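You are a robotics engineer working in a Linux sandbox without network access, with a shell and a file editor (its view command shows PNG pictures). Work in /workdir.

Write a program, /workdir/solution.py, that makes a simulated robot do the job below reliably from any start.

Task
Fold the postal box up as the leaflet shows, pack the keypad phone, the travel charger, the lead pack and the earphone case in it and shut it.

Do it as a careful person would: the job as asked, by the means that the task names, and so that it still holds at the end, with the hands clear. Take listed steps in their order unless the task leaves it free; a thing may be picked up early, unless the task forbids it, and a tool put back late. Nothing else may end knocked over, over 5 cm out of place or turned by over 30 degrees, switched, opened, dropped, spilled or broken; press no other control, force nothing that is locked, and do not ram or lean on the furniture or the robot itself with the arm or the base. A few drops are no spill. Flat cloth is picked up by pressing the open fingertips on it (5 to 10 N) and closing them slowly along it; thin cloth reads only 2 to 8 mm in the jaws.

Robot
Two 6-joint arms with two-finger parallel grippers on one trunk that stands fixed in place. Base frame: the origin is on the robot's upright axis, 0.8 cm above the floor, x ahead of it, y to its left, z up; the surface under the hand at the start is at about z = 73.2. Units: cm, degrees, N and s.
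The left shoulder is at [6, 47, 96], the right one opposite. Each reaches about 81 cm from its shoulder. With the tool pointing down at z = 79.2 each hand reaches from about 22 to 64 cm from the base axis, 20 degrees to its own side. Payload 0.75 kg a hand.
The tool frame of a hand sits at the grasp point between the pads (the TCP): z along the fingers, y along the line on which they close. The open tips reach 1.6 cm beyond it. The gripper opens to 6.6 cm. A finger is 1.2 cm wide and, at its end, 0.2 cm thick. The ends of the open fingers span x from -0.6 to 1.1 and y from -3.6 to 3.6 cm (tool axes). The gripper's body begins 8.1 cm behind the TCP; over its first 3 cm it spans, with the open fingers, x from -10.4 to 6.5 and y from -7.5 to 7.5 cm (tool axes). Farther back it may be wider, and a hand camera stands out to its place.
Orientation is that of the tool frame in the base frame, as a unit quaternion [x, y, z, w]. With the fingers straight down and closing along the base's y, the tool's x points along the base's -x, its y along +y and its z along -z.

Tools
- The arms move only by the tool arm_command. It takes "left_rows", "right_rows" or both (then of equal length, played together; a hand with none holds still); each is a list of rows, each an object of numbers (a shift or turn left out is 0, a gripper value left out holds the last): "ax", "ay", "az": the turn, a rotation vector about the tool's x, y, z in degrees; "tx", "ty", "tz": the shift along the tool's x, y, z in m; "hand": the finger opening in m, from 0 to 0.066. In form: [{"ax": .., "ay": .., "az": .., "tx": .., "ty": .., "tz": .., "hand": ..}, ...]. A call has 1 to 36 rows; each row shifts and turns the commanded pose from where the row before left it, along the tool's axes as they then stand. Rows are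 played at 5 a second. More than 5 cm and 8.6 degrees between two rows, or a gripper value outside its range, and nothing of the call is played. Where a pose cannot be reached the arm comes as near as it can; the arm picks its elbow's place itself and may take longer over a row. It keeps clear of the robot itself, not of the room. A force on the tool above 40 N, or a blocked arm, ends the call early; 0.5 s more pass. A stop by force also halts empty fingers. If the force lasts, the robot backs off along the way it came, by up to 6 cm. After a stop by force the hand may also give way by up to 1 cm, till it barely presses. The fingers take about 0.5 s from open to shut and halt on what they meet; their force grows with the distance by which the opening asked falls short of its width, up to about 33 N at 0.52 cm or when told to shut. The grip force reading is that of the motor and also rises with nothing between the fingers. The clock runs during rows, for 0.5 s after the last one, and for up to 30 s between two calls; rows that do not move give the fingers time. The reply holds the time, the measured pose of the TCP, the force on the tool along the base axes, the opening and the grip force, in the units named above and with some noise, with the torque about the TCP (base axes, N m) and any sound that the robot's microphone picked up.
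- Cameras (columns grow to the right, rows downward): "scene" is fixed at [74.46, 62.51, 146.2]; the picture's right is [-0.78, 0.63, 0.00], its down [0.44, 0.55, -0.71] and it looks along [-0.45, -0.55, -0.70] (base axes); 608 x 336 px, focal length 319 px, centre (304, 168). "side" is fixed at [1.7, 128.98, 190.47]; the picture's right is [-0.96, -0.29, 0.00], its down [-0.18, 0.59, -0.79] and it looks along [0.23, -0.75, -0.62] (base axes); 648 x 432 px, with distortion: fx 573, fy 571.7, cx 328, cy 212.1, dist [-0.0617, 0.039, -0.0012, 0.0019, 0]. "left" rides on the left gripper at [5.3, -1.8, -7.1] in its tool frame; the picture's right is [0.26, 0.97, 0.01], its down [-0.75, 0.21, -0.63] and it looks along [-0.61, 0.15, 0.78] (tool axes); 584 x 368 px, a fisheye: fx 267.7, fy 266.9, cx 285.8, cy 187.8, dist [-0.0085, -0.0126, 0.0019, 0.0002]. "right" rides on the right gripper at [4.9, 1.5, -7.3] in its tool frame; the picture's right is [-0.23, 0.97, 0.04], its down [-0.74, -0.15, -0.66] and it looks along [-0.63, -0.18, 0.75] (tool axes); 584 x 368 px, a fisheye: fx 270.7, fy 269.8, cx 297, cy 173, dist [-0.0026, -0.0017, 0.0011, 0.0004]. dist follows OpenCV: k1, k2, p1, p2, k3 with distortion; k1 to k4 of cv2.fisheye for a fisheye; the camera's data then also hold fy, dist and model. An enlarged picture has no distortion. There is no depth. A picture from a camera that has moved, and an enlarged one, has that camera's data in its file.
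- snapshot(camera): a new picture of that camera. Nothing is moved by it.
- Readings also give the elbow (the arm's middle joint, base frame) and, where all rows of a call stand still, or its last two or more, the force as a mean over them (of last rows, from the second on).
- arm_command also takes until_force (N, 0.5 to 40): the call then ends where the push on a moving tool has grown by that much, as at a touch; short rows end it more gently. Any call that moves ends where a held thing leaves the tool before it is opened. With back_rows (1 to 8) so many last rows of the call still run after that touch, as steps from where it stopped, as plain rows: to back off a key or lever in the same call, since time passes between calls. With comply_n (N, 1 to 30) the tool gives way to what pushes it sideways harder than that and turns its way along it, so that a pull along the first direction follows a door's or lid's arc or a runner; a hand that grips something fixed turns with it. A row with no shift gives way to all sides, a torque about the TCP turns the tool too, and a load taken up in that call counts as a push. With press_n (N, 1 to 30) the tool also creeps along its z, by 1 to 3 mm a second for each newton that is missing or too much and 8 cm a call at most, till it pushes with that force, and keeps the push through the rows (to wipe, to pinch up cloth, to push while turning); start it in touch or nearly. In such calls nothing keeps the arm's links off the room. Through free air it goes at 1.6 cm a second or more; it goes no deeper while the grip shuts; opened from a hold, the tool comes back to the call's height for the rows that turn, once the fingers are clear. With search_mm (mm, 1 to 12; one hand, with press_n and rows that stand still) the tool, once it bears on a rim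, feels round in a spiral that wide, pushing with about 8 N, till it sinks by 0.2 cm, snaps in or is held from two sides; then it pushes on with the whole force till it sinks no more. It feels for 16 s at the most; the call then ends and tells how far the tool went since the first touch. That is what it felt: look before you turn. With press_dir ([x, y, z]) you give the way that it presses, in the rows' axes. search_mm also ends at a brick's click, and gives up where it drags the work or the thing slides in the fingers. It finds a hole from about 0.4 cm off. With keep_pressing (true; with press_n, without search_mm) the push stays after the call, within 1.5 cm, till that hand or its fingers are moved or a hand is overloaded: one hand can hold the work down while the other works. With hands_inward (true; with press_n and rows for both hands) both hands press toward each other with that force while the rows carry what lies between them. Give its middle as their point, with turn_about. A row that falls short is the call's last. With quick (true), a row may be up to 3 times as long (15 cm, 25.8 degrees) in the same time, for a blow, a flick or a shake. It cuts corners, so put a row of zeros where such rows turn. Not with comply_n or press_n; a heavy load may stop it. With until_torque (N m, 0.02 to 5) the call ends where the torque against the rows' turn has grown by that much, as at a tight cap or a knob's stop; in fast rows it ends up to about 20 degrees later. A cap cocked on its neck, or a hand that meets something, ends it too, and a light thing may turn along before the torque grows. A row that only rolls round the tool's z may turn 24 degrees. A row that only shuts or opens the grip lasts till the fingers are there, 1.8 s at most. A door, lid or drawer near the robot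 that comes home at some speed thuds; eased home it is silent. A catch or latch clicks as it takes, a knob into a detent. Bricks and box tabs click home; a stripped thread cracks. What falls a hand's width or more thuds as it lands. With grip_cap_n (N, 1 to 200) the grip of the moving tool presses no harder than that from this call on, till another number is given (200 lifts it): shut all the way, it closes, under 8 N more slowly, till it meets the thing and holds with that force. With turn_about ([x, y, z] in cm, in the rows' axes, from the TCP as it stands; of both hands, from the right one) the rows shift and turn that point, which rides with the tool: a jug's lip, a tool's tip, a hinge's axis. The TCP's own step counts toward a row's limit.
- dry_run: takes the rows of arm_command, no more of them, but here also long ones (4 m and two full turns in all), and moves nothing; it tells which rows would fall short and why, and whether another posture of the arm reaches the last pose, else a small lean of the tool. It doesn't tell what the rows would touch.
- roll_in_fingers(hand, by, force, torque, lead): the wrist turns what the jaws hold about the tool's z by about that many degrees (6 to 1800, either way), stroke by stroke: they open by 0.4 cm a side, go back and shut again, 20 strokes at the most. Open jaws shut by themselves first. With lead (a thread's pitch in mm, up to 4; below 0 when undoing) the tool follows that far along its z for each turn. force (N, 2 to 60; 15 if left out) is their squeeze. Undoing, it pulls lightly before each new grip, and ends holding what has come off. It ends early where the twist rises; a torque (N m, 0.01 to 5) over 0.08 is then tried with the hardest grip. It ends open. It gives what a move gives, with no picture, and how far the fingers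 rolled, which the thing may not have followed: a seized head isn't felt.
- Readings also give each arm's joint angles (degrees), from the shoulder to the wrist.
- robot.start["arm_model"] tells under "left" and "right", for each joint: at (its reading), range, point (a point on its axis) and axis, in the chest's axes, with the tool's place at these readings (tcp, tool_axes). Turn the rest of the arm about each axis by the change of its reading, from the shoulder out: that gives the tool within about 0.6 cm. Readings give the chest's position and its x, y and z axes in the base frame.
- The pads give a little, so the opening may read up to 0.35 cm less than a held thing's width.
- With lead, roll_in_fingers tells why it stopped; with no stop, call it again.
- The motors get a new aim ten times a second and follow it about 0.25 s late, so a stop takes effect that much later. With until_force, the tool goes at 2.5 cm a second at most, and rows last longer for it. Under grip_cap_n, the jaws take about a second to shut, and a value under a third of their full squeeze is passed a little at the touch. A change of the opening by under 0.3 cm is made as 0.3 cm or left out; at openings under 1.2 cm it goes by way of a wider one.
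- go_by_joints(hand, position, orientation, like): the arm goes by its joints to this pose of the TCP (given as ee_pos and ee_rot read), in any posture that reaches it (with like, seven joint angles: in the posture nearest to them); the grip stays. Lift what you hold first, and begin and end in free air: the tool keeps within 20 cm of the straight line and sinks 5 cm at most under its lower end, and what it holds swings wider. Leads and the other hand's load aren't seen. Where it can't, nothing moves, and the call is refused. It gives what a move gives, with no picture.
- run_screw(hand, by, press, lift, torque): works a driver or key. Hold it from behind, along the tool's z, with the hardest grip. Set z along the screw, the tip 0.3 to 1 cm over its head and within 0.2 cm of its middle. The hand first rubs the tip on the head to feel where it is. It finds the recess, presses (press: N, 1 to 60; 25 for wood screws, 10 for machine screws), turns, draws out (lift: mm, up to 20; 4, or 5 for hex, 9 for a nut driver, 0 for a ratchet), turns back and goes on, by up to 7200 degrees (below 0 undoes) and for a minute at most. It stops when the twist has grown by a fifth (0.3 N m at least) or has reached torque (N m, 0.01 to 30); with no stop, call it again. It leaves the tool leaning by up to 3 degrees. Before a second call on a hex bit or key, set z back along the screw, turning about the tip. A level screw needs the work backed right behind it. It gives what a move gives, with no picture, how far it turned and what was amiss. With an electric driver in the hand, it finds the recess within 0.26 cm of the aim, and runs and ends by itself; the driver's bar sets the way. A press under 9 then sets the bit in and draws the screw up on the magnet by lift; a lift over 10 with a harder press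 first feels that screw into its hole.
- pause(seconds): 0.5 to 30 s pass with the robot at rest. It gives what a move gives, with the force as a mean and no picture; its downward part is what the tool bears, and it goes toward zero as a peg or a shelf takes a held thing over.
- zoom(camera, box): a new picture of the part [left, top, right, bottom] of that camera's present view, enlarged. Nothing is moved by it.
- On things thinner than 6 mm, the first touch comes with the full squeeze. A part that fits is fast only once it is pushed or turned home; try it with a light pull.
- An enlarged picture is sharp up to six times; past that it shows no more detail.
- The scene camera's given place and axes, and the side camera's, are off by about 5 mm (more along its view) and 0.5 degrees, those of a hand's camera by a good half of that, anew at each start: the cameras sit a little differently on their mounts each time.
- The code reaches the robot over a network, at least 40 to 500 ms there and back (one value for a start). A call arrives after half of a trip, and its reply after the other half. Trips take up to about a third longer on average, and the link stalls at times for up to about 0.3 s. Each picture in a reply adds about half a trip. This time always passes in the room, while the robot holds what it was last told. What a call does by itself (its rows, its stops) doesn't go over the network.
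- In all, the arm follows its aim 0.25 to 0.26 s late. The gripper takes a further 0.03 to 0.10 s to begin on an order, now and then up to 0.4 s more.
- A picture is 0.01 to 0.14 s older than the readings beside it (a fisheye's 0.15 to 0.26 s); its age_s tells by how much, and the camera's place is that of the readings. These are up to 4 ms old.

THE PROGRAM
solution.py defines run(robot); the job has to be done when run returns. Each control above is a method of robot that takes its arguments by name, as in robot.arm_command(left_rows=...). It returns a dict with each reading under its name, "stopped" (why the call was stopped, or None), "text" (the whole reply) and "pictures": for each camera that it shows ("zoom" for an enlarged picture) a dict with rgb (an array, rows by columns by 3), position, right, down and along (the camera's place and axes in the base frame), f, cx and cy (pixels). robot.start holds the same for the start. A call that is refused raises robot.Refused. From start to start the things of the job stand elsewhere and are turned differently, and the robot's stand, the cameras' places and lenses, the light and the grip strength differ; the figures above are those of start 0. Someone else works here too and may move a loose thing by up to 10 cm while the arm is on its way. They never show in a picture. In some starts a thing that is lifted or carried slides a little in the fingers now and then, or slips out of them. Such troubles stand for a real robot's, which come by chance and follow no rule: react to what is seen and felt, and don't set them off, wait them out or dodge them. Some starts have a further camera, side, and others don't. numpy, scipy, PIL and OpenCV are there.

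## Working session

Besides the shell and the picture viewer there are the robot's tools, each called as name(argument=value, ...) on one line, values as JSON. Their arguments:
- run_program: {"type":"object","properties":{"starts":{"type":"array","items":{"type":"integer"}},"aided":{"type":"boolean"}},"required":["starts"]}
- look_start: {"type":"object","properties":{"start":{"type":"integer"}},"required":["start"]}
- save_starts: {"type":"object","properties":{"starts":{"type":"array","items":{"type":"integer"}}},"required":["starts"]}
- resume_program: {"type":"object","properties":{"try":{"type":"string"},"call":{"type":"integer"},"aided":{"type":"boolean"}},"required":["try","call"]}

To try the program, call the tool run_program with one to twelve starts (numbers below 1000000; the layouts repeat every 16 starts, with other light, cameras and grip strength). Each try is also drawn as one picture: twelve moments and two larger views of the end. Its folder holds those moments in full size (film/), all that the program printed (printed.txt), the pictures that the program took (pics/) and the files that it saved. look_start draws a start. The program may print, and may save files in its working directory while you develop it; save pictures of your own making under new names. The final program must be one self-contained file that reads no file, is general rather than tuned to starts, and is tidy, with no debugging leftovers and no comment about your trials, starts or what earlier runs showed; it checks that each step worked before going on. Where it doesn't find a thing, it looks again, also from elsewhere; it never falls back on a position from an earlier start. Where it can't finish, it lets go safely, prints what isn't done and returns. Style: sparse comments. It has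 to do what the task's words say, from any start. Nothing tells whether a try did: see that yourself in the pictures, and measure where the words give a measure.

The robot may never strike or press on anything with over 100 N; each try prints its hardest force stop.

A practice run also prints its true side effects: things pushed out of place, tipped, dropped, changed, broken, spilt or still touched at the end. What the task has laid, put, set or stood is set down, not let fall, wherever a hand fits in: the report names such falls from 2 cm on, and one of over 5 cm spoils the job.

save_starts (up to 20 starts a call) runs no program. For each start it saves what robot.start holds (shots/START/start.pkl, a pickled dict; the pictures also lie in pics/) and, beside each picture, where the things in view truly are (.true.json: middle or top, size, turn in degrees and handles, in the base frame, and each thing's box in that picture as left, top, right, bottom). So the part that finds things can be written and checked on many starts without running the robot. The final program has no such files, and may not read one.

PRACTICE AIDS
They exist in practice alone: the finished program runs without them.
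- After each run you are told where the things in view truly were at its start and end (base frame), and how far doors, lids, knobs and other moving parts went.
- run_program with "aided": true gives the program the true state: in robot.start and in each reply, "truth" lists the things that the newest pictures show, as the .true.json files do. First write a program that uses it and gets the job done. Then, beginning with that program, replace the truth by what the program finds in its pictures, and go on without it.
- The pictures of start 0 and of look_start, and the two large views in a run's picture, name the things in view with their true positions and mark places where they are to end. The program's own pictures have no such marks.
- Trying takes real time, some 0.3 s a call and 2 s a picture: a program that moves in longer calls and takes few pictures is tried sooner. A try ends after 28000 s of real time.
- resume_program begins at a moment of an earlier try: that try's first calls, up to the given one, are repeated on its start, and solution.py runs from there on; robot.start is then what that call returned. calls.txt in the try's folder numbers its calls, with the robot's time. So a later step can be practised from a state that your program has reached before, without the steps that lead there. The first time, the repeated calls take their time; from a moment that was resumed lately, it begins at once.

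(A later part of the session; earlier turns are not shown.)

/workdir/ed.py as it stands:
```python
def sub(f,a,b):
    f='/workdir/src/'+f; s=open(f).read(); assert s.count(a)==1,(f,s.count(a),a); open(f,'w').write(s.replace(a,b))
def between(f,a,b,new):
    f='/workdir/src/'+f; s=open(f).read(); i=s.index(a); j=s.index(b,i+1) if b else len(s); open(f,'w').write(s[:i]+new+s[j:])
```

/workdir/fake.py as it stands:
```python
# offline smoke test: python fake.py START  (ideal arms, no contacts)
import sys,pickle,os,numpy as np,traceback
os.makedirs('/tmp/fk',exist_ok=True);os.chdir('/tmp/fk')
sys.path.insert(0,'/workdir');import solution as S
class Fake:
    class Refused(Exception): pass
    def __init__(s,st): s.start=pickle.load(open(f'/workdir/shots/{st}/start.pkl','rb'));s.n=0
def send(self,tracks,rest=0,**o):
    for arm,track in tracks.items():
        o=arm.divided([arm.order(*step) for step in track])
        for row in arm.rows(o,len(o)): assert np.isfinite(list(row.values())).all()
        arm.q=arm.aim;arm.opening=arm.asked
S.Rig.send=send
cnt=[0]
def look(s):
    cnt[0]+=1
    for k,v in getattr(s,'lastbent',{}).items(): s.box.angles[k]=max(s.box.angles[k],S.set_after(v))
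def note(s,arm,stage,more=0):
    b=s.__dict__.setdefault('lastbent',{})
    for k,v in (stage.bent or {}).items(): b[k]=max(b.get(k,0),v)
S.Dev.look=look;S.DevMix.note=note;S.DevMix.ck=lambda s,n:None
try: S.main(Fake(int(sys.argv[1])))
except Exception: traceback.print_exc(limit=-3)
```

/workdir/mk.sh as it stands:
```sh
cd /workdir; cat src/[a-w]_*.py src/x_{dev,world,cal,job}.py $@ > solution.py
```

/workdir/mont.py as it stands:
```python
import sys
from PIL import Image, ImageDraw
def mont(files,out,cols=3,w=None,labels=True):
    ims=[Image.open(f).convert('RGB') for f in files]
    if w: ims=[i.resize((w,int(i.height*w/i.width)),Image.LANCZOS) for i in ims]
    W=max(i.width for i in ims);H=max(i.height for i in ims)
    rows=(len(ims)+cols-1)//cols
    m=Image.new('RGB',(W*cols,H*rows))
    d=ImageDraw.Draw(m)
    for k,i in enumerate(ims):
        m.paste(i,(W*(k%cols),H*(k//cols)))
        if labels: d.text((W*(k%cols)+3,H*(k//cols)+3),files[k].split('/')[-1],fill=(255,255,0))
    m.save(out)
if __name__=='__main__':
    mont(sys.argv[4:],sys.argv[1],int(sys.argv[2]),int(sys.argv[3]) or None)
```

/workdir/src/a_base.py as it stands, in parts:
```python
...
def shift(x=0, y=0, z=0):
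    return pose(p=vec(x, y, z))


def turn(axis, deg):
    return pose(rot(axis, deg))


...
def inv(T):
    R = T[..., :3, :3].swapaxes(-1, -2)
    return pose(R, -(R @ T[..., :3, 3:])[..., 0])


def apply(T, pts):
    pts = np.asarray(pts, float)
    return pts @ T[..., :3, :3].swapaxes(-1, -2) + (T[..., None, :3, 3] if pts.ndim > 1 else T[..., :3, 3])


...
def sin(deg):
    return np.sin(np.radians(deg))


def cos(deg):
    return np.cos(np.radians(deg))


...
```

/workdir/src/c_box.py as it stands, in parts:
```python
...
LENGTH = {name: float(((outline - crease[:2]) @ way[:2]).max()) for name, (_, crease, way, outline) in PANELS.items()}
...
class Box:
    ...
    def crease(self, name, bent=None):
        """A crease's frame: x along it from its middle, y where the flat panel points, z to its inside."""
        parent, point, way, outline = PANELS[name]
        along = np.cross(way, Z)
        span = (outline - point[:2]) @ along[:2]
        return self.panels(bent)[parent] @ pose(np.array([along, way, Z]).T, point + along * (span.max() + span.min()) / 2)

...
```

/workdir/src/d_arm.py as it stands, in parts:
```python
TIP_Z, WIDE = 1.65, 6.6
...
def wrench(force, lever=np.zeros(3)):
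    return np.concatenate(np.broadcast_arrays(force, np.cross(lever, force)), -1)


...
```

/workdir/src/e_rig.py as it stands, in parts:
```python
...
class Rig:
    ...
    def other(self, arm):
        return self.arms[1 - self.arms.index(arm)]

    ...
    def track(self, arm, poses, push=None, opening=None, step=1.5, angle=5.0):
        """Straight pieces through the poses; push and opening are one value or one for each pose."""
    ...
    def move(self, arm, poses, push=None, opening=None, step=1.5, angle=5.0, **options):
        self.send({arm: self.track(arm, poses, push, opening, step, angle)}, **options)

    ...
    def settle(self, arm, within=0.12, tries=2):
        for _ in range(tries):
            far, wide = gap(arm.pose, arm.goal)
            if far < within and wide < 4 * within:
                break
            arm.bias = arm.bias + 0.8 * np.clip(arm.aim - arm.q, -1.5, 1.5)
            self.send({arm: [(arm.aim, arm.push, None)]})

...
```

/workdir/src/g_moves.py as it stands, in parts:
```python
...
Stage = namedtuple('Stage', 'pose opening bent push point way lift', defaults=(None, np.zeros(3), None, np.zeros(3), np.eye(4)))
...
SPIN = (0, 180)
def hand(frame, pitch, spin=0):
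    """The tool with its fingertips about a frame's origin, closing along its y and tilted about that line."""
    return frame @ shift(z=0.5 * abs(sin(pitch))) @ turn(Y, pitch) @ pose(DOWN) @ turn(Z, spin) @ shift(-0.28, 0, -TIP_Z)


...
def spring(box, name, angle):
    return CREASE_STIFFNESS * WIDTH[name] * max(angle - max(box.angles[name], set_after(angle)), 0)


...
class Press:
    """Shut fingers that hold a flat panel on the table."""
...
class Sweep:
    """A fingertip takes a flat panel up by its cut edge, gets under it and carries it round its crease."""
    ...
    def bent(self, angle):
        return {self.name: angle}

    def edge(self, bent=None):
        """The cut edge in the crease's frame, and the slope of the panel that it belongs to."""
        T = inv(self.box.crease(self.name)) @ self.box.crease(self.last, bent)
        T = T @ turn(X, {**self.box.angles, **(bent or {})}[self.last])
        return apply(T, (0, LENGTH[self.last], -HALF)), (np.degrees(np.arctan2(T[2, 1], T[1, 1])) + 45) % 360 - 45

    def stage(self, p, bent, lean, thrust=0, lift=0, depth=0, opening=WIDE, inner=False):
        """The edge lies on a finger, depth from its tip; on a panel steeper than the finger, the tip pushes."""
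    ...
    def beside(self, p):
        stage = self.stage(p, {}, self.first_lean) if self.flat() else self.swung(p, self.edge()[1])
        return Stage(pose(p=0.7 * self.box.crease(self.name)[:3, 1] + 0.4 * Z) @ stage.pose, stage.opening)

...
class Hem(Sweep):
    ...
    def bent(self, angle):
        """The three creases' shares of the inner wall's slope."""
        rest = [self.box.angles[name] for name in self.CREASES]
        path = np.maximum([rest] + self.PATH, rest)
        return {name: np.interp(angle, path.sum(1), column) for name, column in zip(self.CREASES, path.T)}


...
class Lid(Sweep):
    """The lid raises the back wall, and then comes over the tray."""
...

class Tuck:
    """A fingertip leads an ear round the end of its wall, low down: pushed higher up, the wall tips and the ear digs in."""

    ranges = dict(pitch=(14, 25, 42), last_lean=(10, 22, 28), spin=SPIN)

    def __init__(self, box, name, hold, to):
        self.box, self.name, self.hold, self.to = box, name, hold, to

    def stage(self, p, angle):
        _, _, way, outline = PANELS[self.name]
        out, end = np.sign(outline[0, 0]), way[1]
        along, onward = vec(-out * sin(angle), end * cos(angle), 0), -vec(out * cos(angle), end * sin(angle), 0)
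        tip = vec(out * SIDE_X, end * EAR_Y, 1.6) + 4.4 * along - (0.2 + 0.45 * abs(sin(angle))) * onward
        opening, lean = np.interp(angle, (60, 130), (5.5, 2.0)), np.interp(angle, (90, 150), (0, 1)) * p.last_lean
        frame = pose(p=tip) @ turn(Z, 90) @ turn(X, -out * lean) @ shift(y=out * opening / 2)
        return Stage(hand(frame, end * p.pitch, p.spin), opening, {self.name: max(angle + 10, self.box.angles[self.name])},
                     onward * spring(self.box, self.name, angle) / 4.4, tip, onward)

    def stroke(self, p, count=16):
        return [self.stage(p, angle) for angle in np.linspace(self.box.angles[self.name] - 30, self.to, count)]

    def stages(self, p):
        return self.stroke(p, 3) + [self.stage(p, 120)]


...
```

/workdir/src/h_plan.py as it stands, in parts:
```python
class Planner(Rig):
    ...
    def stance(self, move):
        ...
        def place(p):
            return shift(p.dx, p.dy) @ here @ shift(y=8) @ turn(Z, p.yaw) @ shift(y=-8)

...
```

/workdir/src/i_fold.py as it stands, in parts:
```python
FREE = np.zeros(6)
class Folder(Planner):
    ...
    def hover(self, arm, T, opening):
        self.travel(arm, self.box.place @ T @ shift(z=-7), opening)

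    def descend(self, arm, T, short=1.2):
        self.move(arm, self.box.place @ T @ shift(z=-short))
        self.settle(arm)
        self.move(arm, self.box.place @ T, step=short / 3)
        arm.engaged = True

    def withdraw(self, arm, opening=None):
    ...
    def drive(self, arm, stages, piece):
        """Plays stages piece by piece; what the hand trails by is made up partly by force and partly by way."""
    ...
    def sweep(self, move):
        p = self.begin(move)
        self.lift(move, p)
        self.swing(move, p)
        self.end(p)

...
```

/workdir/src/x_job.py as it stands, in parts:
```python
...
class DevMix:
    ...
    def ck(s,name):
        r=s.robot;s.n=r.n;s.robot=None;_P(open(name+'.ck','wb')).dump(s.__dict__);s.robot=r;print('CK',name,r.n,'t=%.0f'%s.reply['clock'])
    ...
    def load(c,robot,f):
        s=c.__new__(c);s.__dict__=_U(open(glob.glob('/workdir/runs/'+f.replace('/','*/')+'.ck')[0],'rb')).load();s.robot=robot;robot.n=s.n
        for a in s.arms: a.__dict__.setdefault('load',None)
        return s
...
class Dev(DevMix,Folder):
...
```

View /tmp/o.png

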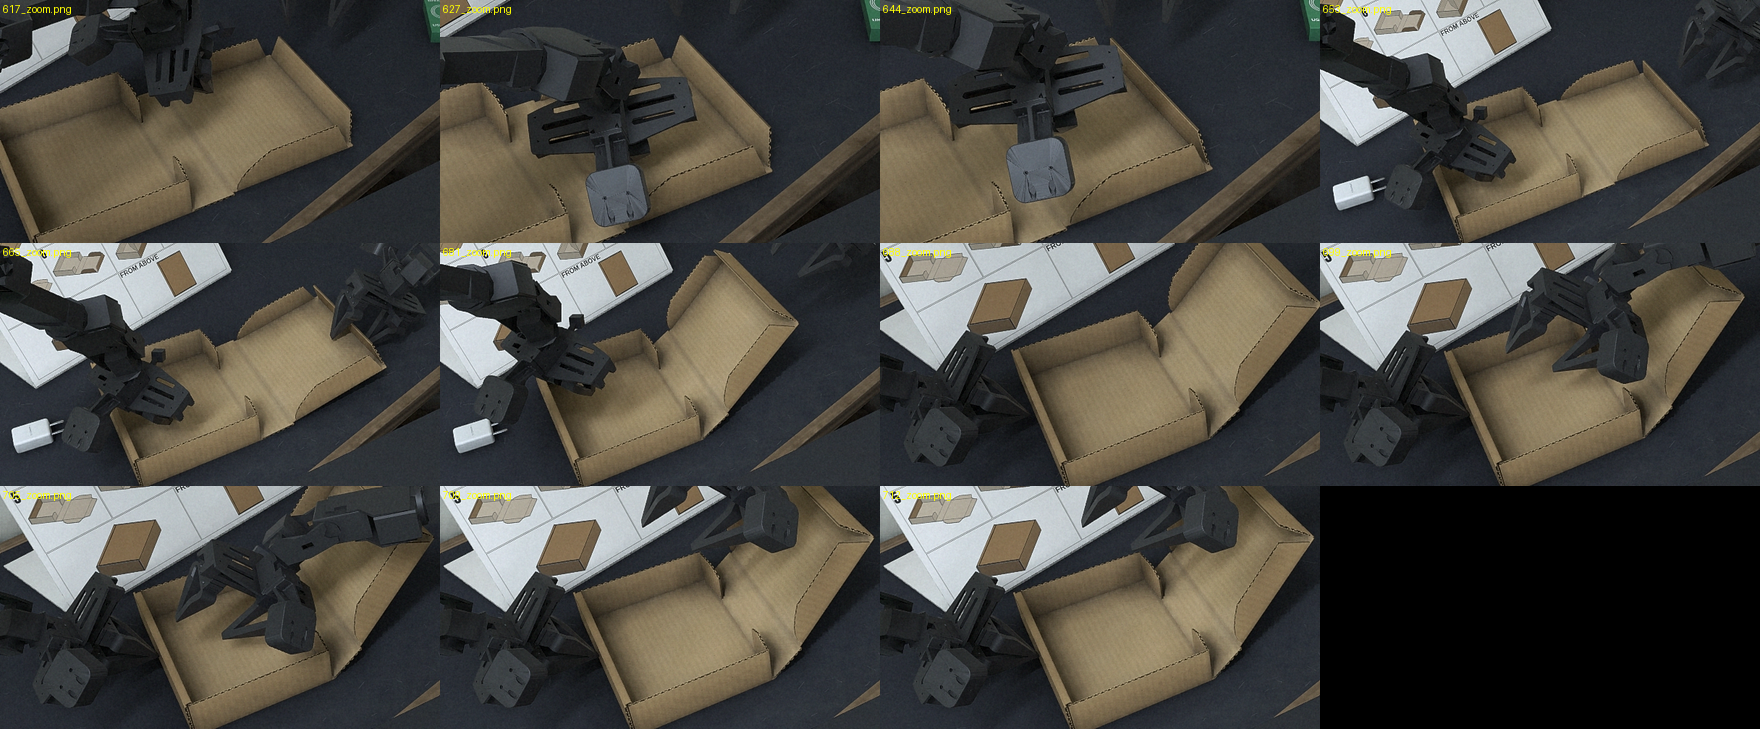

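```bash
cd /workdir && cat > /tmp/m.py <<'E'
class Guide:
    ranges = dict(hold_x=(-4, 0, 4), hold_way=(-45, 0, 45), hold_turn=(-270, 0, 270), hold_lean=(35, 45, 55))
    force = 0
    @staticmethod
    def pose(p, y=-9.3, z=3.2):
        return shift(p.hold_x, y, z) @ turn(Z, p.hold_way) @ turn(X, p.hold_lean) @ hand(turn(Z, p.hold_turn), 0)
class Lid2(Lid):
    def __init__(s,*a):
        super().__init__(*a);s.ranges.update(along=(-1,0,1),lean=(-66,-60,-54),last_lean=(-55,-40,-20))
    def swung(self, p, angle):
        lean = p.lean + (p.last_lean - p.lean) * np.interp(angle, (70, 180), (0, 1))
        depth = np.interp(angle, (60, 135, 160), (4, 5, 7))
        return self.stage(p, self.bent(angle), lean, 0, 0.8, depth)
def main(robot):
    J=Dev.load(robot,'062/b');J.watch=('flap','wing+','wing-','side+','side-');J.verbose=2;J.focus=((0,0,6),22)
    mv=Lid2(J.box,Guide,180);p=J.stance(mv);a=p.arm;h=J.other(a)
    J.hover(h,Guide.pose(p),0);J.descend(h,Guide.pose(p));h.engaged=False
    J.hover(a,*mv.beside(p)[:2]);J.look();J.descend(a,mv.beside(p).pose)
    J.drive(a,[mv.swung(p,t) for t in np.linspace(mv.edge()[1],160,24)],4);J.look();J.p=p;J.mv=mv;J.ck('c')
    J.drive(a,[mv.swung(p,t) for t in np.linspace(162,183,10)],2);J.look();J.ck('d')
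    J.withdraw(a);J.move(a,shift(z=10)@a.goal);J.look();robot.pause(seconds=10);J.look()
E
bash mk.sh /tmp/m.py && python fake.py 6 2>&1| head -3
```

```text
Traceback (most recent call last):
  File "/workdir/fake.py", line 22, in <module>
    try: S.main(Fake(int(sys.argv[1])))
```

resume_program(try="062_start6", call=613, aided=true)

```text
start 6: the program ran to its end; ended at 1116 s after 30 calls; force stops 0; side effects: post box front is still touched; picture: runs/063_start6/film.png
truly, at the start (base frame, cm): postal box middle [42.6, 4.8, 75.0], turned -170.0 degrees; keypad phone middle [28.9, 32.0, 75.7], turned 128.0 degrees; postal box inside top [42.6, 4.6, 75.1], turned -170.0 degrees; travel charger middle [50.0, 32.9, 75.8], turned 174.0 degrees; lead pack middle [46.4, -41.3, 75.8], turned -123.0 degrees; earphone case middle [38.7, -36.0, 75.8], turned -59.0 degrees; postal box right front ear middle [27.2, 13.6, 75.0], turned to -0.0 degrees (shut 90.0, open 0.0); postal box right lid wing middle [33.9, -19.1, 75.0], turned to 0.0 degrees (shut 90.0, open 0.0); postal box right side middle [29.1, 2.5, 75.0], turned to 0.0 degrees (shut 90.0, open 0.0); postal box right back ear middle [31.0, -8.4, 75.0], turned to 0.0 degrees (shut 90.0, open 0.0); postal box front wall middle [40.7, 15.7, 75.0], turned to -0.0 degrees (shut 90.0, open 0.0); postal box wall top middle [40.2, 18.5, 75.0], turned to -0.0 degrees (shut 90.0, open 0.0); postal box lid middle [46.2, -16.6, 75.0], turned to 0.0 degrees (shut 90.0, open 0.0); postal box inner wall middle [39.7, 21.2, 75.0], turned to -0.0 degrees (shut 90.0, open 0.0); postal box back wall middle [44.4, -6.2, 75.0], turned to -0.0 degrees (shut 90.0, open 0.0); postal box lid flap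 middle [48.0, -26.6, 75.0], turned to 0.0 degrees (shut 90.0, open 0.0)
truly, at the end (base frame, cm): postal box middle [44.8, 15.1, 75.0], turned 178.0 degrees; keypad phone middle [28.9, 32.0, 75.7], turned 128.0 degrees; postal box inside top [44.8, 14.9, 75.1], turned 178.0 degrees; travel charger middle [50.0, 32.9, 75.8], turned 174.0 degrees; lead pack middle [46.4, -41.3, 75.8], turned -123.0 degrees; earphone case middle [34.9, -39.3, 75.8], turned -60.0 degrees; postal box wall top middle [45.1, 23.4, 79.9], turned to 84.4 degrees (shut 90.0, open 0.0); postal box front wall middle [45.1, 23.7, 77.4], turned to 89.4 degrees (shut 90.0, open 0.0); postal box inner wall middle [45.1, 23.0, 77.5], turned to 94.7 degrees (shut 90.0, open 0.0); postal box right front ear middle [36.9, 23.7, 77.4], turned to 89.6 degrees (shut 90.0, open 0.0); postal box right side middle [33.6, 15.5, 77.4], turned to 90.3 degrees (shut 90.0, open 0.0); postal box left side middle [55.9, 14.6, 77.4], turned to 89.6 degrees (shut 90.0, open 0.0); postal box right back ear middle [36.0, 6.9, 77.4], turned to 85.4 degrees (shut 90.0, open 0.0); postal box right lid wing middle [33.4, -2.6, 84.4], turned to 91.1 degrees (shut 90.0, open 0.0); postal box lid middle [44.0, -4.0, 82.7], turned to 10.3 degrees (shut 90.0, open 0.0); postal box left back ear middle [52.9, 6.1, 77.4], turned to 84.2 degrees (shut 90.0, open 0.0)
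truly, parts that move: postal box right front ear turns from 90 (shut) to 0 (open) degrees: -0 at the start, -0 to 89.6 on the way, 89.6 at the end; postal box right lid wing turns from 90 (shut) to 0 (open) degrees: 0 at the start, 0 to 91.2 on the way, 91.1 at the end; postal box right side turns from 90 (shut) to 0 (open) degrees: 0 at the start, 0 to 91.4 on the way, 90.3 at the end; postal box right back ear turns from 90 (shut) to 0 (open) degrees: 0 at the start, 0 to 90.1 on the way, 85.4 at the end; postal box front wall turns from 90 (shut) to 0 (open) degrees: -0 at the start, -0 to 89.4 on the way, 89.4 at the end; postal box wall top turns from 90 (shut) to 0 (open) degrees: -0 at the start, -0 to 84.4 on the way, 84.4 at the end; postal box lid turns from 90 (shut) to 0 (open) degrees: 0 at the start, 0 to 28.7 on the way, 10.3 at the end; postal box inner wall turns from 90 (shut) to 0 (open) degrees: -0 at the start, -0 to 94.9 on the way, 94.7 at the end
```

```bash
cd /workdir && cat runs/063*/dev.txt; cat runs/063*/printed.txt; python mont.py /tmp/o.png 3 500 runs/063*/pics/*.png
```

```text
 plan Lid2 back along=0.1 pitch=16.3 lean=-59.7 last_lean=-51.5 spin=180.0 hx=-0.2 hway=0.9 hturn=-24.8 hlean=44.5 fault=0.0 score=0.1 right
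  look [ 44.4  14.4 177.3] rim=84 front=89 inner=95 flap=99 front ear+=90 front ear-=90 lid=10 side+=90 side-=90 wing+=91
    59/nan 10/10 | 100 91 99 90 nan e [ 0.5 -0.5 -0.1] w 6.6 m0.0  box [0.4 0.7 0. ] 1 0 
    77/nan 10/10 | 100 91 nan 90 90 e [ 0.4 -0.2 -0.4] w 6.6 m-0.6  box [0.4 0.7 0. ] 1 0 
    90/nan 15/10 | 100 91 nan 90 90 e [ 0.2 -0.1 -0.5] w 6.6 m-0.7  box [0.4 0.7 0. ] 1 0 
    90/30 34/nan | nan nan nan 90 90 e [ 0.2  0.1 -0.7] w 6.6 m-1.0  box [0.4 0.7 0. ] 1 0 
    90/30 52/nan | nan nan nan 90 90 e [-0.1  0.2 -0.7] w 6.6 m-1.4  box [0.4 0.7 0. ] 1 0 
    90/30 70/nan | nan nan nan 90 90 e [-0.1  0.1 -0.3] w 6.6 m-2.0  box [0.4 0.7 0. ] 1 0 
  look [ 44.8  15.1 177.7] rim=84 front=89 inner=95 front ear+=90 front ear-=90 side+=90 back ear+=86 side-=90 back=30 back ear-=84
CK c 631 t=1093
    90/30 74/nan | nan nan nan 90 90 e [ 0.4  0.2 -1.1] w 6.6 m0.0  box [0. 0. 0.] 0 0 
    90/30 79/nan | nan nan nan 90 90 e [ 0.2 -0.  -0.4] w 6.6 m-1.8  box [0. 0. 0.] 0 0 
    90/30 84/nan | nan nan nan 90 90 e [ 0.  -0.  -0.3] w 6.6 m-2.5  box [0. 0. 0.] 0 0 
    90/30 88/nan | nan nan nan 90 90 e [-0.1 -0.1 -0.1] w 6.6 m-3.0  box [0. 0. 0.] 0 0 
    90/30 93/nan | nan nan nan 90 90 e [ 0.  -0.1 -0. ] w 6.6 m-3.1  box [0. 0. 0.] 0 0 
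  look [ 44.8  15.1 177.7] rim=84 front=89 inner=95 front ear+=90 front ear-=90 side+=90 side-=90 back ear+=86 back=30 back ear-=84
CK d 637 t=1099
  look [ 44.8  15.1 177.8] rim=84 front=89 inner=95 front ear+=90 front ear-=90 side+=90 side-=90 back ear+=86 wing+=91 lid=10
  look [ 44.8  15.1 177.8] rim=84 front=89 inner=95 front ear+=90 front ear-=90 side+=90 side-=90 back ear+=85 wing+=91 lid=10
```

View /tmp/o.png

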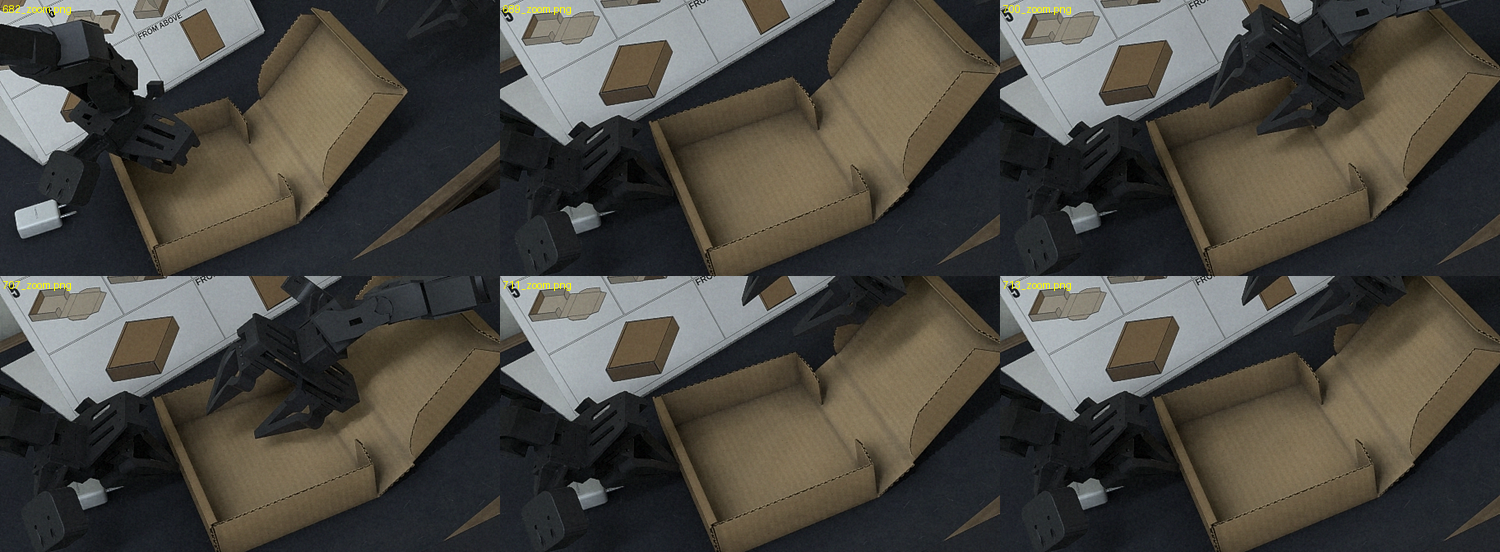

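```bash
cd /workdir && sed -i "s/^    mv=Lid2/    J.box.angles['back']=35;mv=Lid2/" /tmp/m.py && bash mk.sh /tmp/m.py
```

```text
(no output)
```

resume_program(try="062_start6", call=613, aided=true)

```text
start 6: the program ran to its end; ended at 1121 s after 33 calls; force stops 0; side effects: post box lid is still touched; picture: runs/064_start6/film.png
truly, at the start (base frame, cm): postal box middle [42.6, 4.8, 75.0], turned -170.0 degrees; keypad phone middle [28.9, 32.0, 75.7], turned 128.0 degrees; postal box inside top [42.6, 4.6, 75.1], turned -170.0 degrees; travel charger middle [50.0, 32.9, 75.8], turned 174.0 degrees; lead pack middle [46.4, -41.3, 75.8], turned -123.0 degrees; earphone case middle [38.7, -36.0, 75.8], turned -59.0 degrees; postal box right front ear middle [27.2, 13.6, 75.0], turned to -0.0 degrees (shut 90.0, open 0.0); postal box right lid wing middle [33.9, -19.1, 75.0], turned to 0.0 degrees (shut 90.0, open 0.0); postal box right side middle [29.1, 2.5, 75.0], turned to 0.0 degrees (shut 90.0, open 0.0); postal box right back ear middle [31.0, -8.4, 75.0], turned to 0.0 degrees (shut 90.0, open 0.0); postal box front wall middle [40.7, 15.7, 75.0], turned to -0.0 degrees (shut 90.0, open 0.0); postal box wall top middle [40.2, 18.5, 75.0], turned to -0.0 degrees (shut 90.0, open 0.0); postal box lid middle [46.2, -16.6, 75.0], turned to 0.0 degrees (shut 90.0, open 0.0); postal box inner wall middle [39.7, 21.2, 75.0], turned to -0.0 degrees (shut 90.0, open 0.0); postal box back wall middle [44.4, -6.2, 75.0], turned to -0.0 degrees (shut 90.0, open 0.0); postal box lid flap middle [48.0, -26.6, 75.0], turned to 0.0 degrees (shut 90.0, open 0.0)
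truly, at the end (base frame, cm): postal box middle [43.3, 14.1, 75.0], turned 176.0 degrees; keypad phone middle [28.9, 32.0, 75.7], turned 128.0 degrees; postal box inside top [43.3, 13.9, 75.1], turned 176.0 degrees; travel charger middle [50.0, 32.9, 75.8], turned 174.0 degrees; lead pack middle [46.4, -41.3, 75.8], turned -123.0 degrees; earphone case middle [34.9, -39.3, 75.8], turned -60.0 degrees; postal box wall top middle [43.9, 22.4, 79.9], turned to 84.5 degrees (shut 90.0, open 0.0); postal box front wall middle [43.9, 22.8, 77.4], turned to 89.4 degrees (shut 90.0, open 0.0); postal box inner wall middle [43.9, 22.1, 77.5], turned to 94.7 degrees (shut 90.0, open 0.0); postal box lid flap middle [43.3, 12.9, 92.2], turned to 97.0 degrees (shut 90.0, open 0.0); postal box right front ear middle [35.7, 23.0, 77.4], turned to 89.6 degrees (shut 90.0, open 0.0); postal box lid middle [42.9, 7.2, 86.4], turned to 57.6 degrees (shut 90.0, open 0.0); postal box right lid wing middle [32.4, 9.7, 85.7], turned to 91.1 degrees (shut 90.0, open 0.0); postal box left lid wing middle [53.4, 8.3, 85.7], turned to 99.0 degrees (shut 90.0, open 0.0); postal box left side middle [54.5, 13.4, 77.4], turned to 89.6 degrees (shut 90.0, open 0.0); postal box right side middle [32.2, 14.8, 77.4], turned to 90.3 degrees (shut 90.0, open 0.0)
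truly, parts that move: postal box right front ear turns from 90 (shut) to 0 (open) degrees: -0 at the start, -0 to 89.6 on the way, 89.6 at the end; postal box right lid wing turns from 90 (shut) to 0 (open) degrees: 0 at the start, 0 to 91.1 on the way, 91.1 at the end; postal box right side turns from 90 (shut) to 0 (open) degrees: 0 at the start, 0 to 90.3 on the way, 90.3 at the end; postal box right back ear turns from 90 (shut) to 0 (open) degrees: 0 at the start, 0 to 89.3 on the way, 89.3 at the end; postal box front wall turns from 90 (shut) to 0 (open) degrees: -0 at the start, -0 to 89.4 on the way, 89.4 at the end; postal box wall top turns from 90 (shut) to 0 (open) degrees: -0 at the start, -0 to 84.5 on the way, 84.5 at the end; postal box lid turns from 90 (shut) to 0 (open) degrees: 0 at the start, 0 to 92.5 on the way, 57.6 at the end; postal box inner wall turns from 90 (shut) to 0 (open) degrees: -0 at the start, -0 to 94.8 on the way, 94.7 at the end
```

```bash
cd /workdir && cat runs/064*/dev.txt; cat runs/064*/printed.txt; python mont.py /tmp/o.png 3 500 runs/064*/pics/*.png
```

```text
 plan Lid2 back along=0.0 pitch=15.7 lean=-59.3 last_lean=-52.0 spin=180.0 hx=0.5 hway=-2.3 hturn=-8.2 hlean=46.1 fault=0.0 score=0.1 right
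  look [ 44.5  14.8 177.3] rim=84 front=89 inner=95 flap=99 front ear+=90 lid=10 side+=90 side-=90 wing+=91 wing-=99
    50/nan 10/12 | 99 91 99 90 90 e [ 0.2 -0.2  0.1] w 6.6 m0.0  box [-0.1  0.3  0. ] 0 0 
    70/nan 10/15 | 99 91 99 90 90 e [-0.1  0.  -0.1] w 6.6 m-0.4  box [0.  0.5 0. ] 0 0 
    90/nan 10/19 | 99 91 99 90 90 e [-0.   0.1 -0.2] w 6.6 m-0.3  box [0.  0.5 0. ] 0 0 
    90/nan 30/28 | 99 91 99 90 90 e [-0.2  0.2 -0.2] w 6.59 m-0.2  box [0.  0.5 0. ] 0 0 
    90/90 50/48 | 99 91 99 90 nan e [-0.2  0.1  0. ] w 6.58 m-0.1  box [0.  0.5 0. ] 0 0 
    90/90 70/68 | 99 91 99 90 nan e [-0.  -0.1  0.3] w 6.58 m0.1  box [0.  0.5 0. ] 0 0 
    90/90 70/69 | 99 91 99 90 nan e [-0.  -0.2  0.2] w 6.59 m0.6  box [0.  0.5 0. ] 0 0 
  look [ 44.5  15.3 177.1] rim=84 front=89 inner=95 lid=69 flap=99 front ear+=90 wing+=91 wing-=99 back=90 side+=90
CK c 632 t=1097
    90/90 74/76 | 99 91 99 90 nan e [-0.   0.1 -0.3] w 6.6 m0.0  box [-0.  0.  0.] 0 0 
    90/90 79/81 | 99 91 99 90 nan e [-0.1  0.1 -0.2] w 6.59 m-0.4  box [0.1 0.  0. ] 0 0 
    90/90 84/85 | 99 91 99 90 nan e [-0.2  0.1 -0.2] w 6.59 m-0.7  box [0.1 0.  0. ] 0 0 
    90/90 88/89 | 99 91 99 90 nan e [-0.2  0.1  0. ] w 6.59 m-1.0  box [0.1 0.  0. ] 0 0 
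    90/90 93/92 | 99 91 99 90 nan e [-0.2 -0.1  0.3] w 6.59 m-0.9  box [0.1 0.  0. ] 0 0 
    90/90 93/92 | 99 91 99 90 nan e [-0.2 -0.1  0.3] w 6.58 m-0.4  box [0.1 0.  0. ] 0 0 
    90/90 93/92 | 98 91 99 90 nan e [-0.2 -0.1  0.2] w 6.54 m0.1  box [0.1 0.  0. ] 0 0 
  look [ 44.6  15.3 177.1] rim=84 front=89 inner=95 flap=98 lid=92 front ear+=90 back=90 wing-=99 wing+=91 side+=90
CK d 640 t=1105
  look [ 43.3  12.8 176.3] rim=84 front=89 inner=95 flap=97 front ear+=90 lid=58 wing+=91 wing-=99 side-=90 side+=90
  look [ 43.3  12.8 176.3] rim=84 front=89 inner=95 flap=97 front ear+=90 lid=58 wing+=91 wing-=99 side-=90 side+=90
```

View /tmp/o.png

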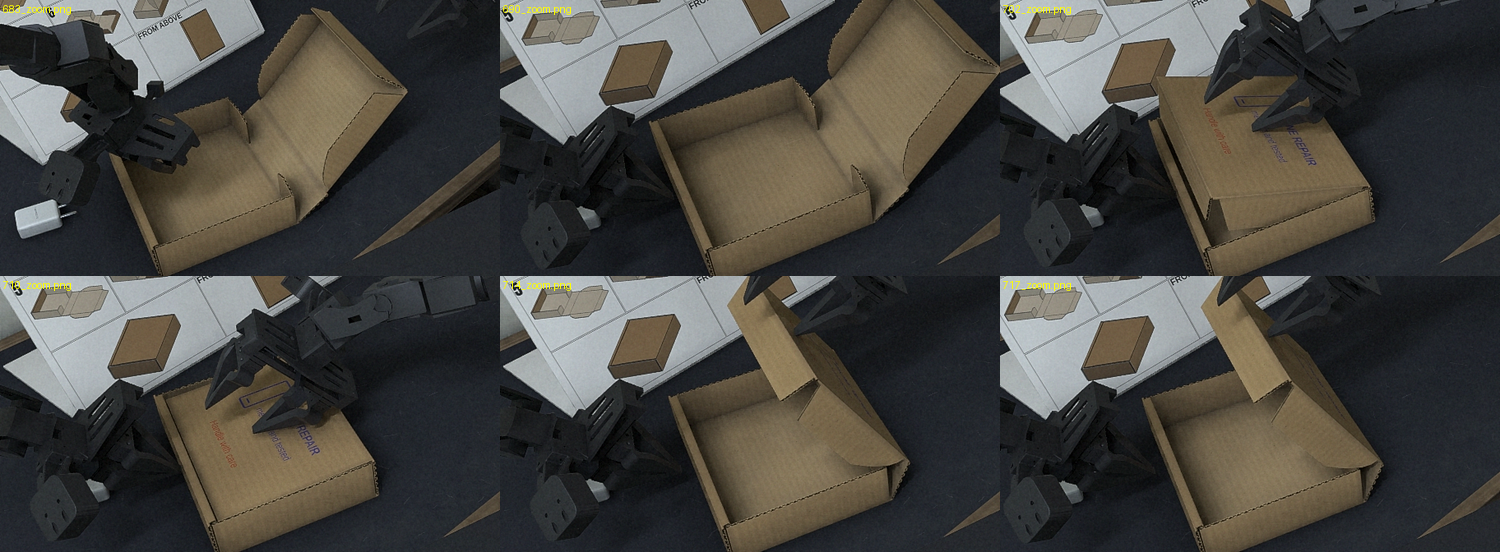

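```bash
cd /workdir && grep -h "CK\|look\|plan" runs/060*/dev.txt | head -20
cat > /tmp/e.py <<'E'
import sys;sys.path.insert(0,'/workdir')
from ed import *
sub('g_moves.py','class Tuck:','''class Guide:
    """Shut fingers that come in from the front."""

    ranges = dict(hold_way=(-45, 0, 45), hold_turn=(-270, 0, 270), hold_lean=(38, 45, 52))

    @staticmethod
    def pose(p, y=-9.3, z=3.2):
        return shift(0, y, z) @ turn(Z, p.hold_way) @ turn(X, p.hold_lean) @ hand(turn(Z, p.hold_turn), 0)


class Shut(Lid):
    """One finger brings the lid over while the other comes to back the box, so that the flap can be pushed in."""

    ENTRY = 155

    def __init__(self, box):
        super().__init__(box, Guide, 172)
        self.ranges = dict(along=(-0.3, 0, 0.3), pitch=(-35, 0, 35), lean=(-66, -60, -54), spin=SPIN)

    def swung(self, p, angle):
        reach, lid = np.interp(angle, (75, 125), (12.3, 5.85)), max(angle, self.ENTRY) - 90
        across, down = reach * sin(lid), reach * cos(lid) + 1.4
        lean = p.lean + (-np.degrees(np.arctan2(down, across)) - p.lean) * np.interp(angle, (90, self.ENTRY), (0, 1))
        opening = min(np.hypot(across, down), np.interp(angle, (90, 140), (0, WIDE)))
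        return self.stage(p, self.bent(angle), lean, 0, 8 / reach, LENGTH['lid'] - reach, opening, True)

    def on_flap(self, p, lid, flap, off=0):
        T = self.box.crease('flap', {'back': 90, 'lid': lid}) @ turn(X, flap)
        point = apply(T, (0, 2.3, -0.3 - off))
        push = T[:3, 2] * (off == 0) * (spring(self.box, 'flap', flap) + 2) / 2.3
        return Stage(Guide.pose(p, *point[1:]), 0, {'lid': lid, 'flap': flap}, push, point, T[:3, 2])


class Tuck:''')
E
python /tmp/e.py
cat > /tmp/m.py <<'E'
def both(J,a,sa,h,sh):
    P=J.box.place;tr={}
    for arm,st,extra in ((a,sa,-sh.push*(0,1,0)),(h,sh,0)):
        tr[arm]=J.track(arm,P@st.pose,wrench(P[:3,:3]@(st.push+extra),P[:3,:3]@(st.point-st.pose[:3,3])),st.opening,step=.4)
    J.send(tr);J.note(a,sa);J.note(h,sh)
def main(robot):
    J=Dev.load(robot,'060/a');J.watch=('back','flap','wing+','wing-');J.verbose=0;J.focus=((0,24,0),18)
    J.sweep(Sweep(J.box,'flap',lid2,125));J.focus=((0,8,5),26)
    J.sweep(Lid(J.box,Press((-7,0,7),(-5,0,4),15),120));J.ck('b');J.focus=((0,0,6),22);J.verbose=2
    J.box.angles['back']=35
    mv=Shut(J.box);p=J.stance(mv);a=p.arm;h=J.other(a)
    J.hover(h,Guide.pose(p),0);J.descend(h,Guide.pose(p));h.engaged=False
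    J.hover(a,*mv.beside(p)[:2]);J.look();J.descend(a,mv.beside(p).pose)
    J.drive(a,[mv.swung(p,t) for t in np.linspace(mv.edge()[1],155,24)],4);J.look();J.p=p;J.mv=mv;J.ck('c')
    lid,flap=J.box.angles['lid'],J.box.angles['flap']
    J.move(h,J.box.place@[Guide.pose(p,-12,5),Guide.pose(p,-12,10),mv.on_flap(p,lid,flap,1).pose]);J.settle(h)
    for f in np.linspace(flap,115,4): both(J,a,mv.swung(p,155),h,mv.on_flap(p,lid,f))
    J.look()
    for l,f in ((70,114),(75,112),(79,106),(82,100)): both(J,a,mv.swung(p,88+l),h,mv.on_flap(p,l,f))
    J.look();J.ck('d')
    P=J.box.place
    J.send({a:J.track(a,P@mv.swung(p,174).pose,wrench(-2*Z),mv.swung(p,174).opening),h:J.track(h,P@Guide.pose(p,-9,6),FREE)});J.note(a,mv.swung(p,174))
    J.move(h,P@[Guide.pose(p,-9.5,9.5),Guide.pose(p,-6,9.5)]);J.note(a,mv.swung(p,174))
    J.move(h,P@Guide.pose(p,-6,4.6),wrench(-6*Z),step=.5);J.note(h,mv.swung(p,180));J.look()
    J.move(a,P@shift(0,2,5)@inv(P)@a.goal,FREE);J.note(h,mv.swung(p,180))
    J.move(h,shift(z=[0,10])@h.goal,FREE,step=.7);J.look();robot.pause(seconds=10);J.look()
E
bash mk.sh /tmp/m.py && python fake.py 6 2>&1| tail -12
```

```text
 plan Sweep wing+ along=0.3 pitch=11.9 lean=-27.3 last_lean=-11.0 spin=0.0 hx=-3.7 hy=22.2 hturn=-82.6 hlean=9.7 hpitch=-20.2 fault=0.0 score=0.1 left
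  look [ 44.5  14.3 176.8] wing-=99 flap=52 wing+=86 back ear-=84 back ear+=85 side+=91 side-=90 rim=84
  look [ 44.5  14.3 176.7] wing-=99 wing+=91 flap=52 back ear+=85 back ear-=84 side+=91 side-=90 rim=84
CK a 529 t=900
 plan Sweep flap along=-0.4 pitch=-8.7 lean=-30.1 last_lean=-18.3 spin=180.0 hx=-0.6 hy=18.2 hturn=-118.8 hlean=-17.2 hpitch=13.4 fault=0.0 score=0.2 right
  look [ 44.5  14.4 176.7] flap=52 wing-=99 back ear-=84 wing+=91 back ear+=85 side-=90 side+=91 inner=95
  look [ 44.4  14.4 176.6] flap=80 back ear+=85 back ear-=84 wing+=91 wing-=99 side+=91 side-=90 rim=84
CK b 552 t=935
 plan Lid back along=-0.1 pitch=11.2 lean=-47.7 last_lean=-42.7 spin=180.0 hx=-1.1 hy=0.1 hturn=-89.5 hlean=-4.3 hpitch=26.6 fault=0.0 score=0.1 right
  look [ 44.4  14.4 176.7] inner=95 front=89 rim=84 flap=80 side-=90 front ear+=90 side+=91 back ear-=84 back ear+=85
  look [ 44.5  14.8 177.6] flap=80 inner=95 front=89 rim=84 lid=10 side-=90 side+=91 back ear-=84 back=4 wing+=91
  look [ 44.5  14.8 177.7] rim=84 flap=80 inner=95 front=89 front ear+=90 side-=90 side+=90 lid=12 back ear-=85 back=35
CK c 586 t=1004
Traceback (most recent call last):
  File "/workdir/fake.py", line 22, in <module>
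    try: S.main(Fake(int(sys.argv[1])))
         ~~~~~~^^^^^^^^^^^^^^^^^^^^^^^^
  File "/workdir/solution.py", line 1195, in main
    J.move(h,shift(z=[0,10])@h.goal,FREE,step=.7);J.look();robot.pause(seconds=10);J.look()
                                                           ^^^^^^^^^^^
AttributeError: 'Fake' object has no attribute 'pause'
 plan Sweep flap along=-1.0 pitch=-11.0 lean=-30.2 last_lean=-10.5 spin=180.0 hx=2.5 hy=19.0 hturn=-14.7 hlean=17.8 hpitch=24.2 fault=0.0 score=0.2 right
 plan Lid back along=0.8 pitch=13.2 lean=-45.3 last_lean=-34.8 spin=180.0 hx=-1.2 hy=0.6 hturn=-78.9 hlean=-5.2 hpitch=30.6 fault=0.0 score=0.1 right
 plan Shut back along=0.0 pitch=12.0 lean=-60.0 spin=180.0 hway=-0.0 hturn=-3.8 hlean=45.3 fault=0.0 score=0.0 right
```

resume_program(try="060_start6", call=529, aided=true)

```text
start 6: the program ran to its end; ended at 1069 s after 92 calls; force stops 0; side effects: post box lid is still touched; picture: runs/065_start6/film.png
truly, at the start (base frame, cm): postal box middle [42.6, 4.8, 75.0], turned -170.0 degrees; keypad phone middle [28.9, 32.0, 75.7], turned 128.0 degrees; postal box inside top [42.6, 4.6, 75.1], turned -170.0 degrees; travel charger middle [50.0, 32.9, 75.8], turned 174.0 degrees; lead pack middle [46.4, -41.3, 75.8], turned -123.0 degrees; earphone case middle [38.7, -36.0, 75.8], turned -59.0 degrees; postal box right front ear middle [27.2, 13.6, 75.0], turned to -0.0 degrees (shut 90.0, open 0.0); postal box right lid wing middle [33.9, -19.1, 75.0], turned to 0.0 degrees (shut 90.0, open 0.0); postal box right side middle [29.1, 2.5, 75.0], turned to 0.0 degrees (shut 90.0, open 0.0); postal box right back ear middle [31.0, -8.4, 75.0], turned to 0.0 degrees (shut 90.0, open 0.0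); postal box front wall middle [40.7, 15.7, 75.0], turned to -0.0 degrees (shut 90.0, open 0.0); postal box wall top middle [40.2, 18.5, 75.0], turned to -0.0 degrees (shut 90.0, open 0.0); postal box lid middle [46.2, -16.6, 75.0], turned to 0.0 degrees (shut 90.0, open 0.0); postal box inner wall middle [39.7, 21.2, 75.0], turned to -0.0 degrees (shut 90.0, open 0.0); postal box back wall middle [44.4, -6.2, 75.0], turned to -0.0 degrees (shut 90.0, open 0.0); postal box lid flap middle [48.0, -26.6, 75.0], turned to 0.0 degrees (shut 90.0, open 0.0)
truly, at the end (base frame, cm): postal box middle [45.4, 17.8, 75.0], turned 177.0 degrees; keypad phone middle [28.9, 32.0, 75.7], turned 128.0 degrees; postal box inside top [45.4, 17.6, 75.1], turned 177.0 degrees; travel charger middle [50.0, 32.9, 75.8], turned 174.0 degrees; lead pack middle [46.4, -41.3, 75.8], turned -123.0 degrees; earphone case middle [34.9, -39.3, 75.8], turned -60.0 degrees; postal box wall top middle [45.9, 26.2, 79.9], turned to 84.3 degrees (shut 90.0, open 0.0); postal box lid middle [45.1, 12.2, 86.3], turned to 55.4 degrees (shut 90.0, open 0.0); postal box inner wall middle [45.9, 25.8, 77.5], turned to 94.8 degrees (shut 90.0, open 0.0); postal box front wall middle [45.9, 26.5, 77.4], turned to 89.4 degrees (shut 90.0, open 0.0); postal box right front ear middle [37.7, 26.6, 77.4], turned to 89.6 degrees (shut 90.0, open 0.0); postal box lid flap middle [45.5, 18.8, 92.2], turned to 74.2 degrees (shut 90.0, open 0.0); postal box back wall middle [44.8, 8.3, 77.3], turned to 69.7 degrees (shut 90.0, open 0.0); postal box left lid wing middle [55.6, 13.3, 85.4], turned to 99.0 degrees (shut 90.0, open 0.0); postal box right lid wing middle [34.5, 14.6, 85.4], turned to 91.1 degrees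 (shut 90.0, open 0.0); postal box left back ear middle [53.3, 8.9, 77.5], turned to 88.2 degrees (shut 90.0, open 0.0)
truly, parts that move: postal box right front ear turns from 90 (shut) to 0 (open) degrees: -0 at the start, -0 to 89.6 on the way, 89.6 at the end; postal box right lid wing turns from 90 (shut) to 0 (open) degrees: 0 at the start, 0 to 165.8 on the way, 91.1 at the end; postal box right side turns from 90 (shut) to 0 (open) degrees: 0 at the start, 0 to 91.4 on the way, 90.2 at the end; postal box right back ear turns from 90 (shut) to 0 (open) degrees: 0 at the start, 0 to 90.1 on the way, 89.6 at the end; postal box front wall turns from 90 (shut) to 0 (open) degrees: -0 at the start, -0 to 89.4 on the way, 89.4 at the end; postal box wall top turns from 90 (shut) to 0 (open) degrees: -0 at the start, -0 to 84.3 on the way, 84.3 at the end; postal box lid turns from 90 (shut) to 0 (open) degrees: 0 at the start, -0.4 to 80.9 on the way, 55.4 at the end; postal box inner wall turns from 90 (shut) to 0 (open) degrees: -0 at the start, -0 to 94.9 on the way, 94.8 at the end
Traceback (most recent call last):
  File "solution.py", line 1191, in main
    J.send({a:J.track(a,P@mv.swung(p,174).pose,wrench(-2*Z),mv.swung(p,174).opening),h:J.track(h,P@Guide.pose(p,-9,6),FREE)});J.note(a,mv.swung(p,174))
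    ~~~~~~^^^^^^^^^^^^^^^^^^^^^^^^^^^^^^^^^^^^^^^^^^^^^^^^^^^^^^^^^^^^^^^^^^^^^^^^^^^^^^^^^^^^^^^^^^^^^^^^^^^^^^^^^^^^^^^^^^^
  File "solution.py", line 517, in send
    raise Failed('a move ended early: ' + trouble)
<run_path>.Failed: a move ended early: right hand out of reach, approached as far as the arm can: row 2 (row 2: joint 2 at its end (1 is at the shoulder); short by 0.9 cm and 0.0 degrees)
```

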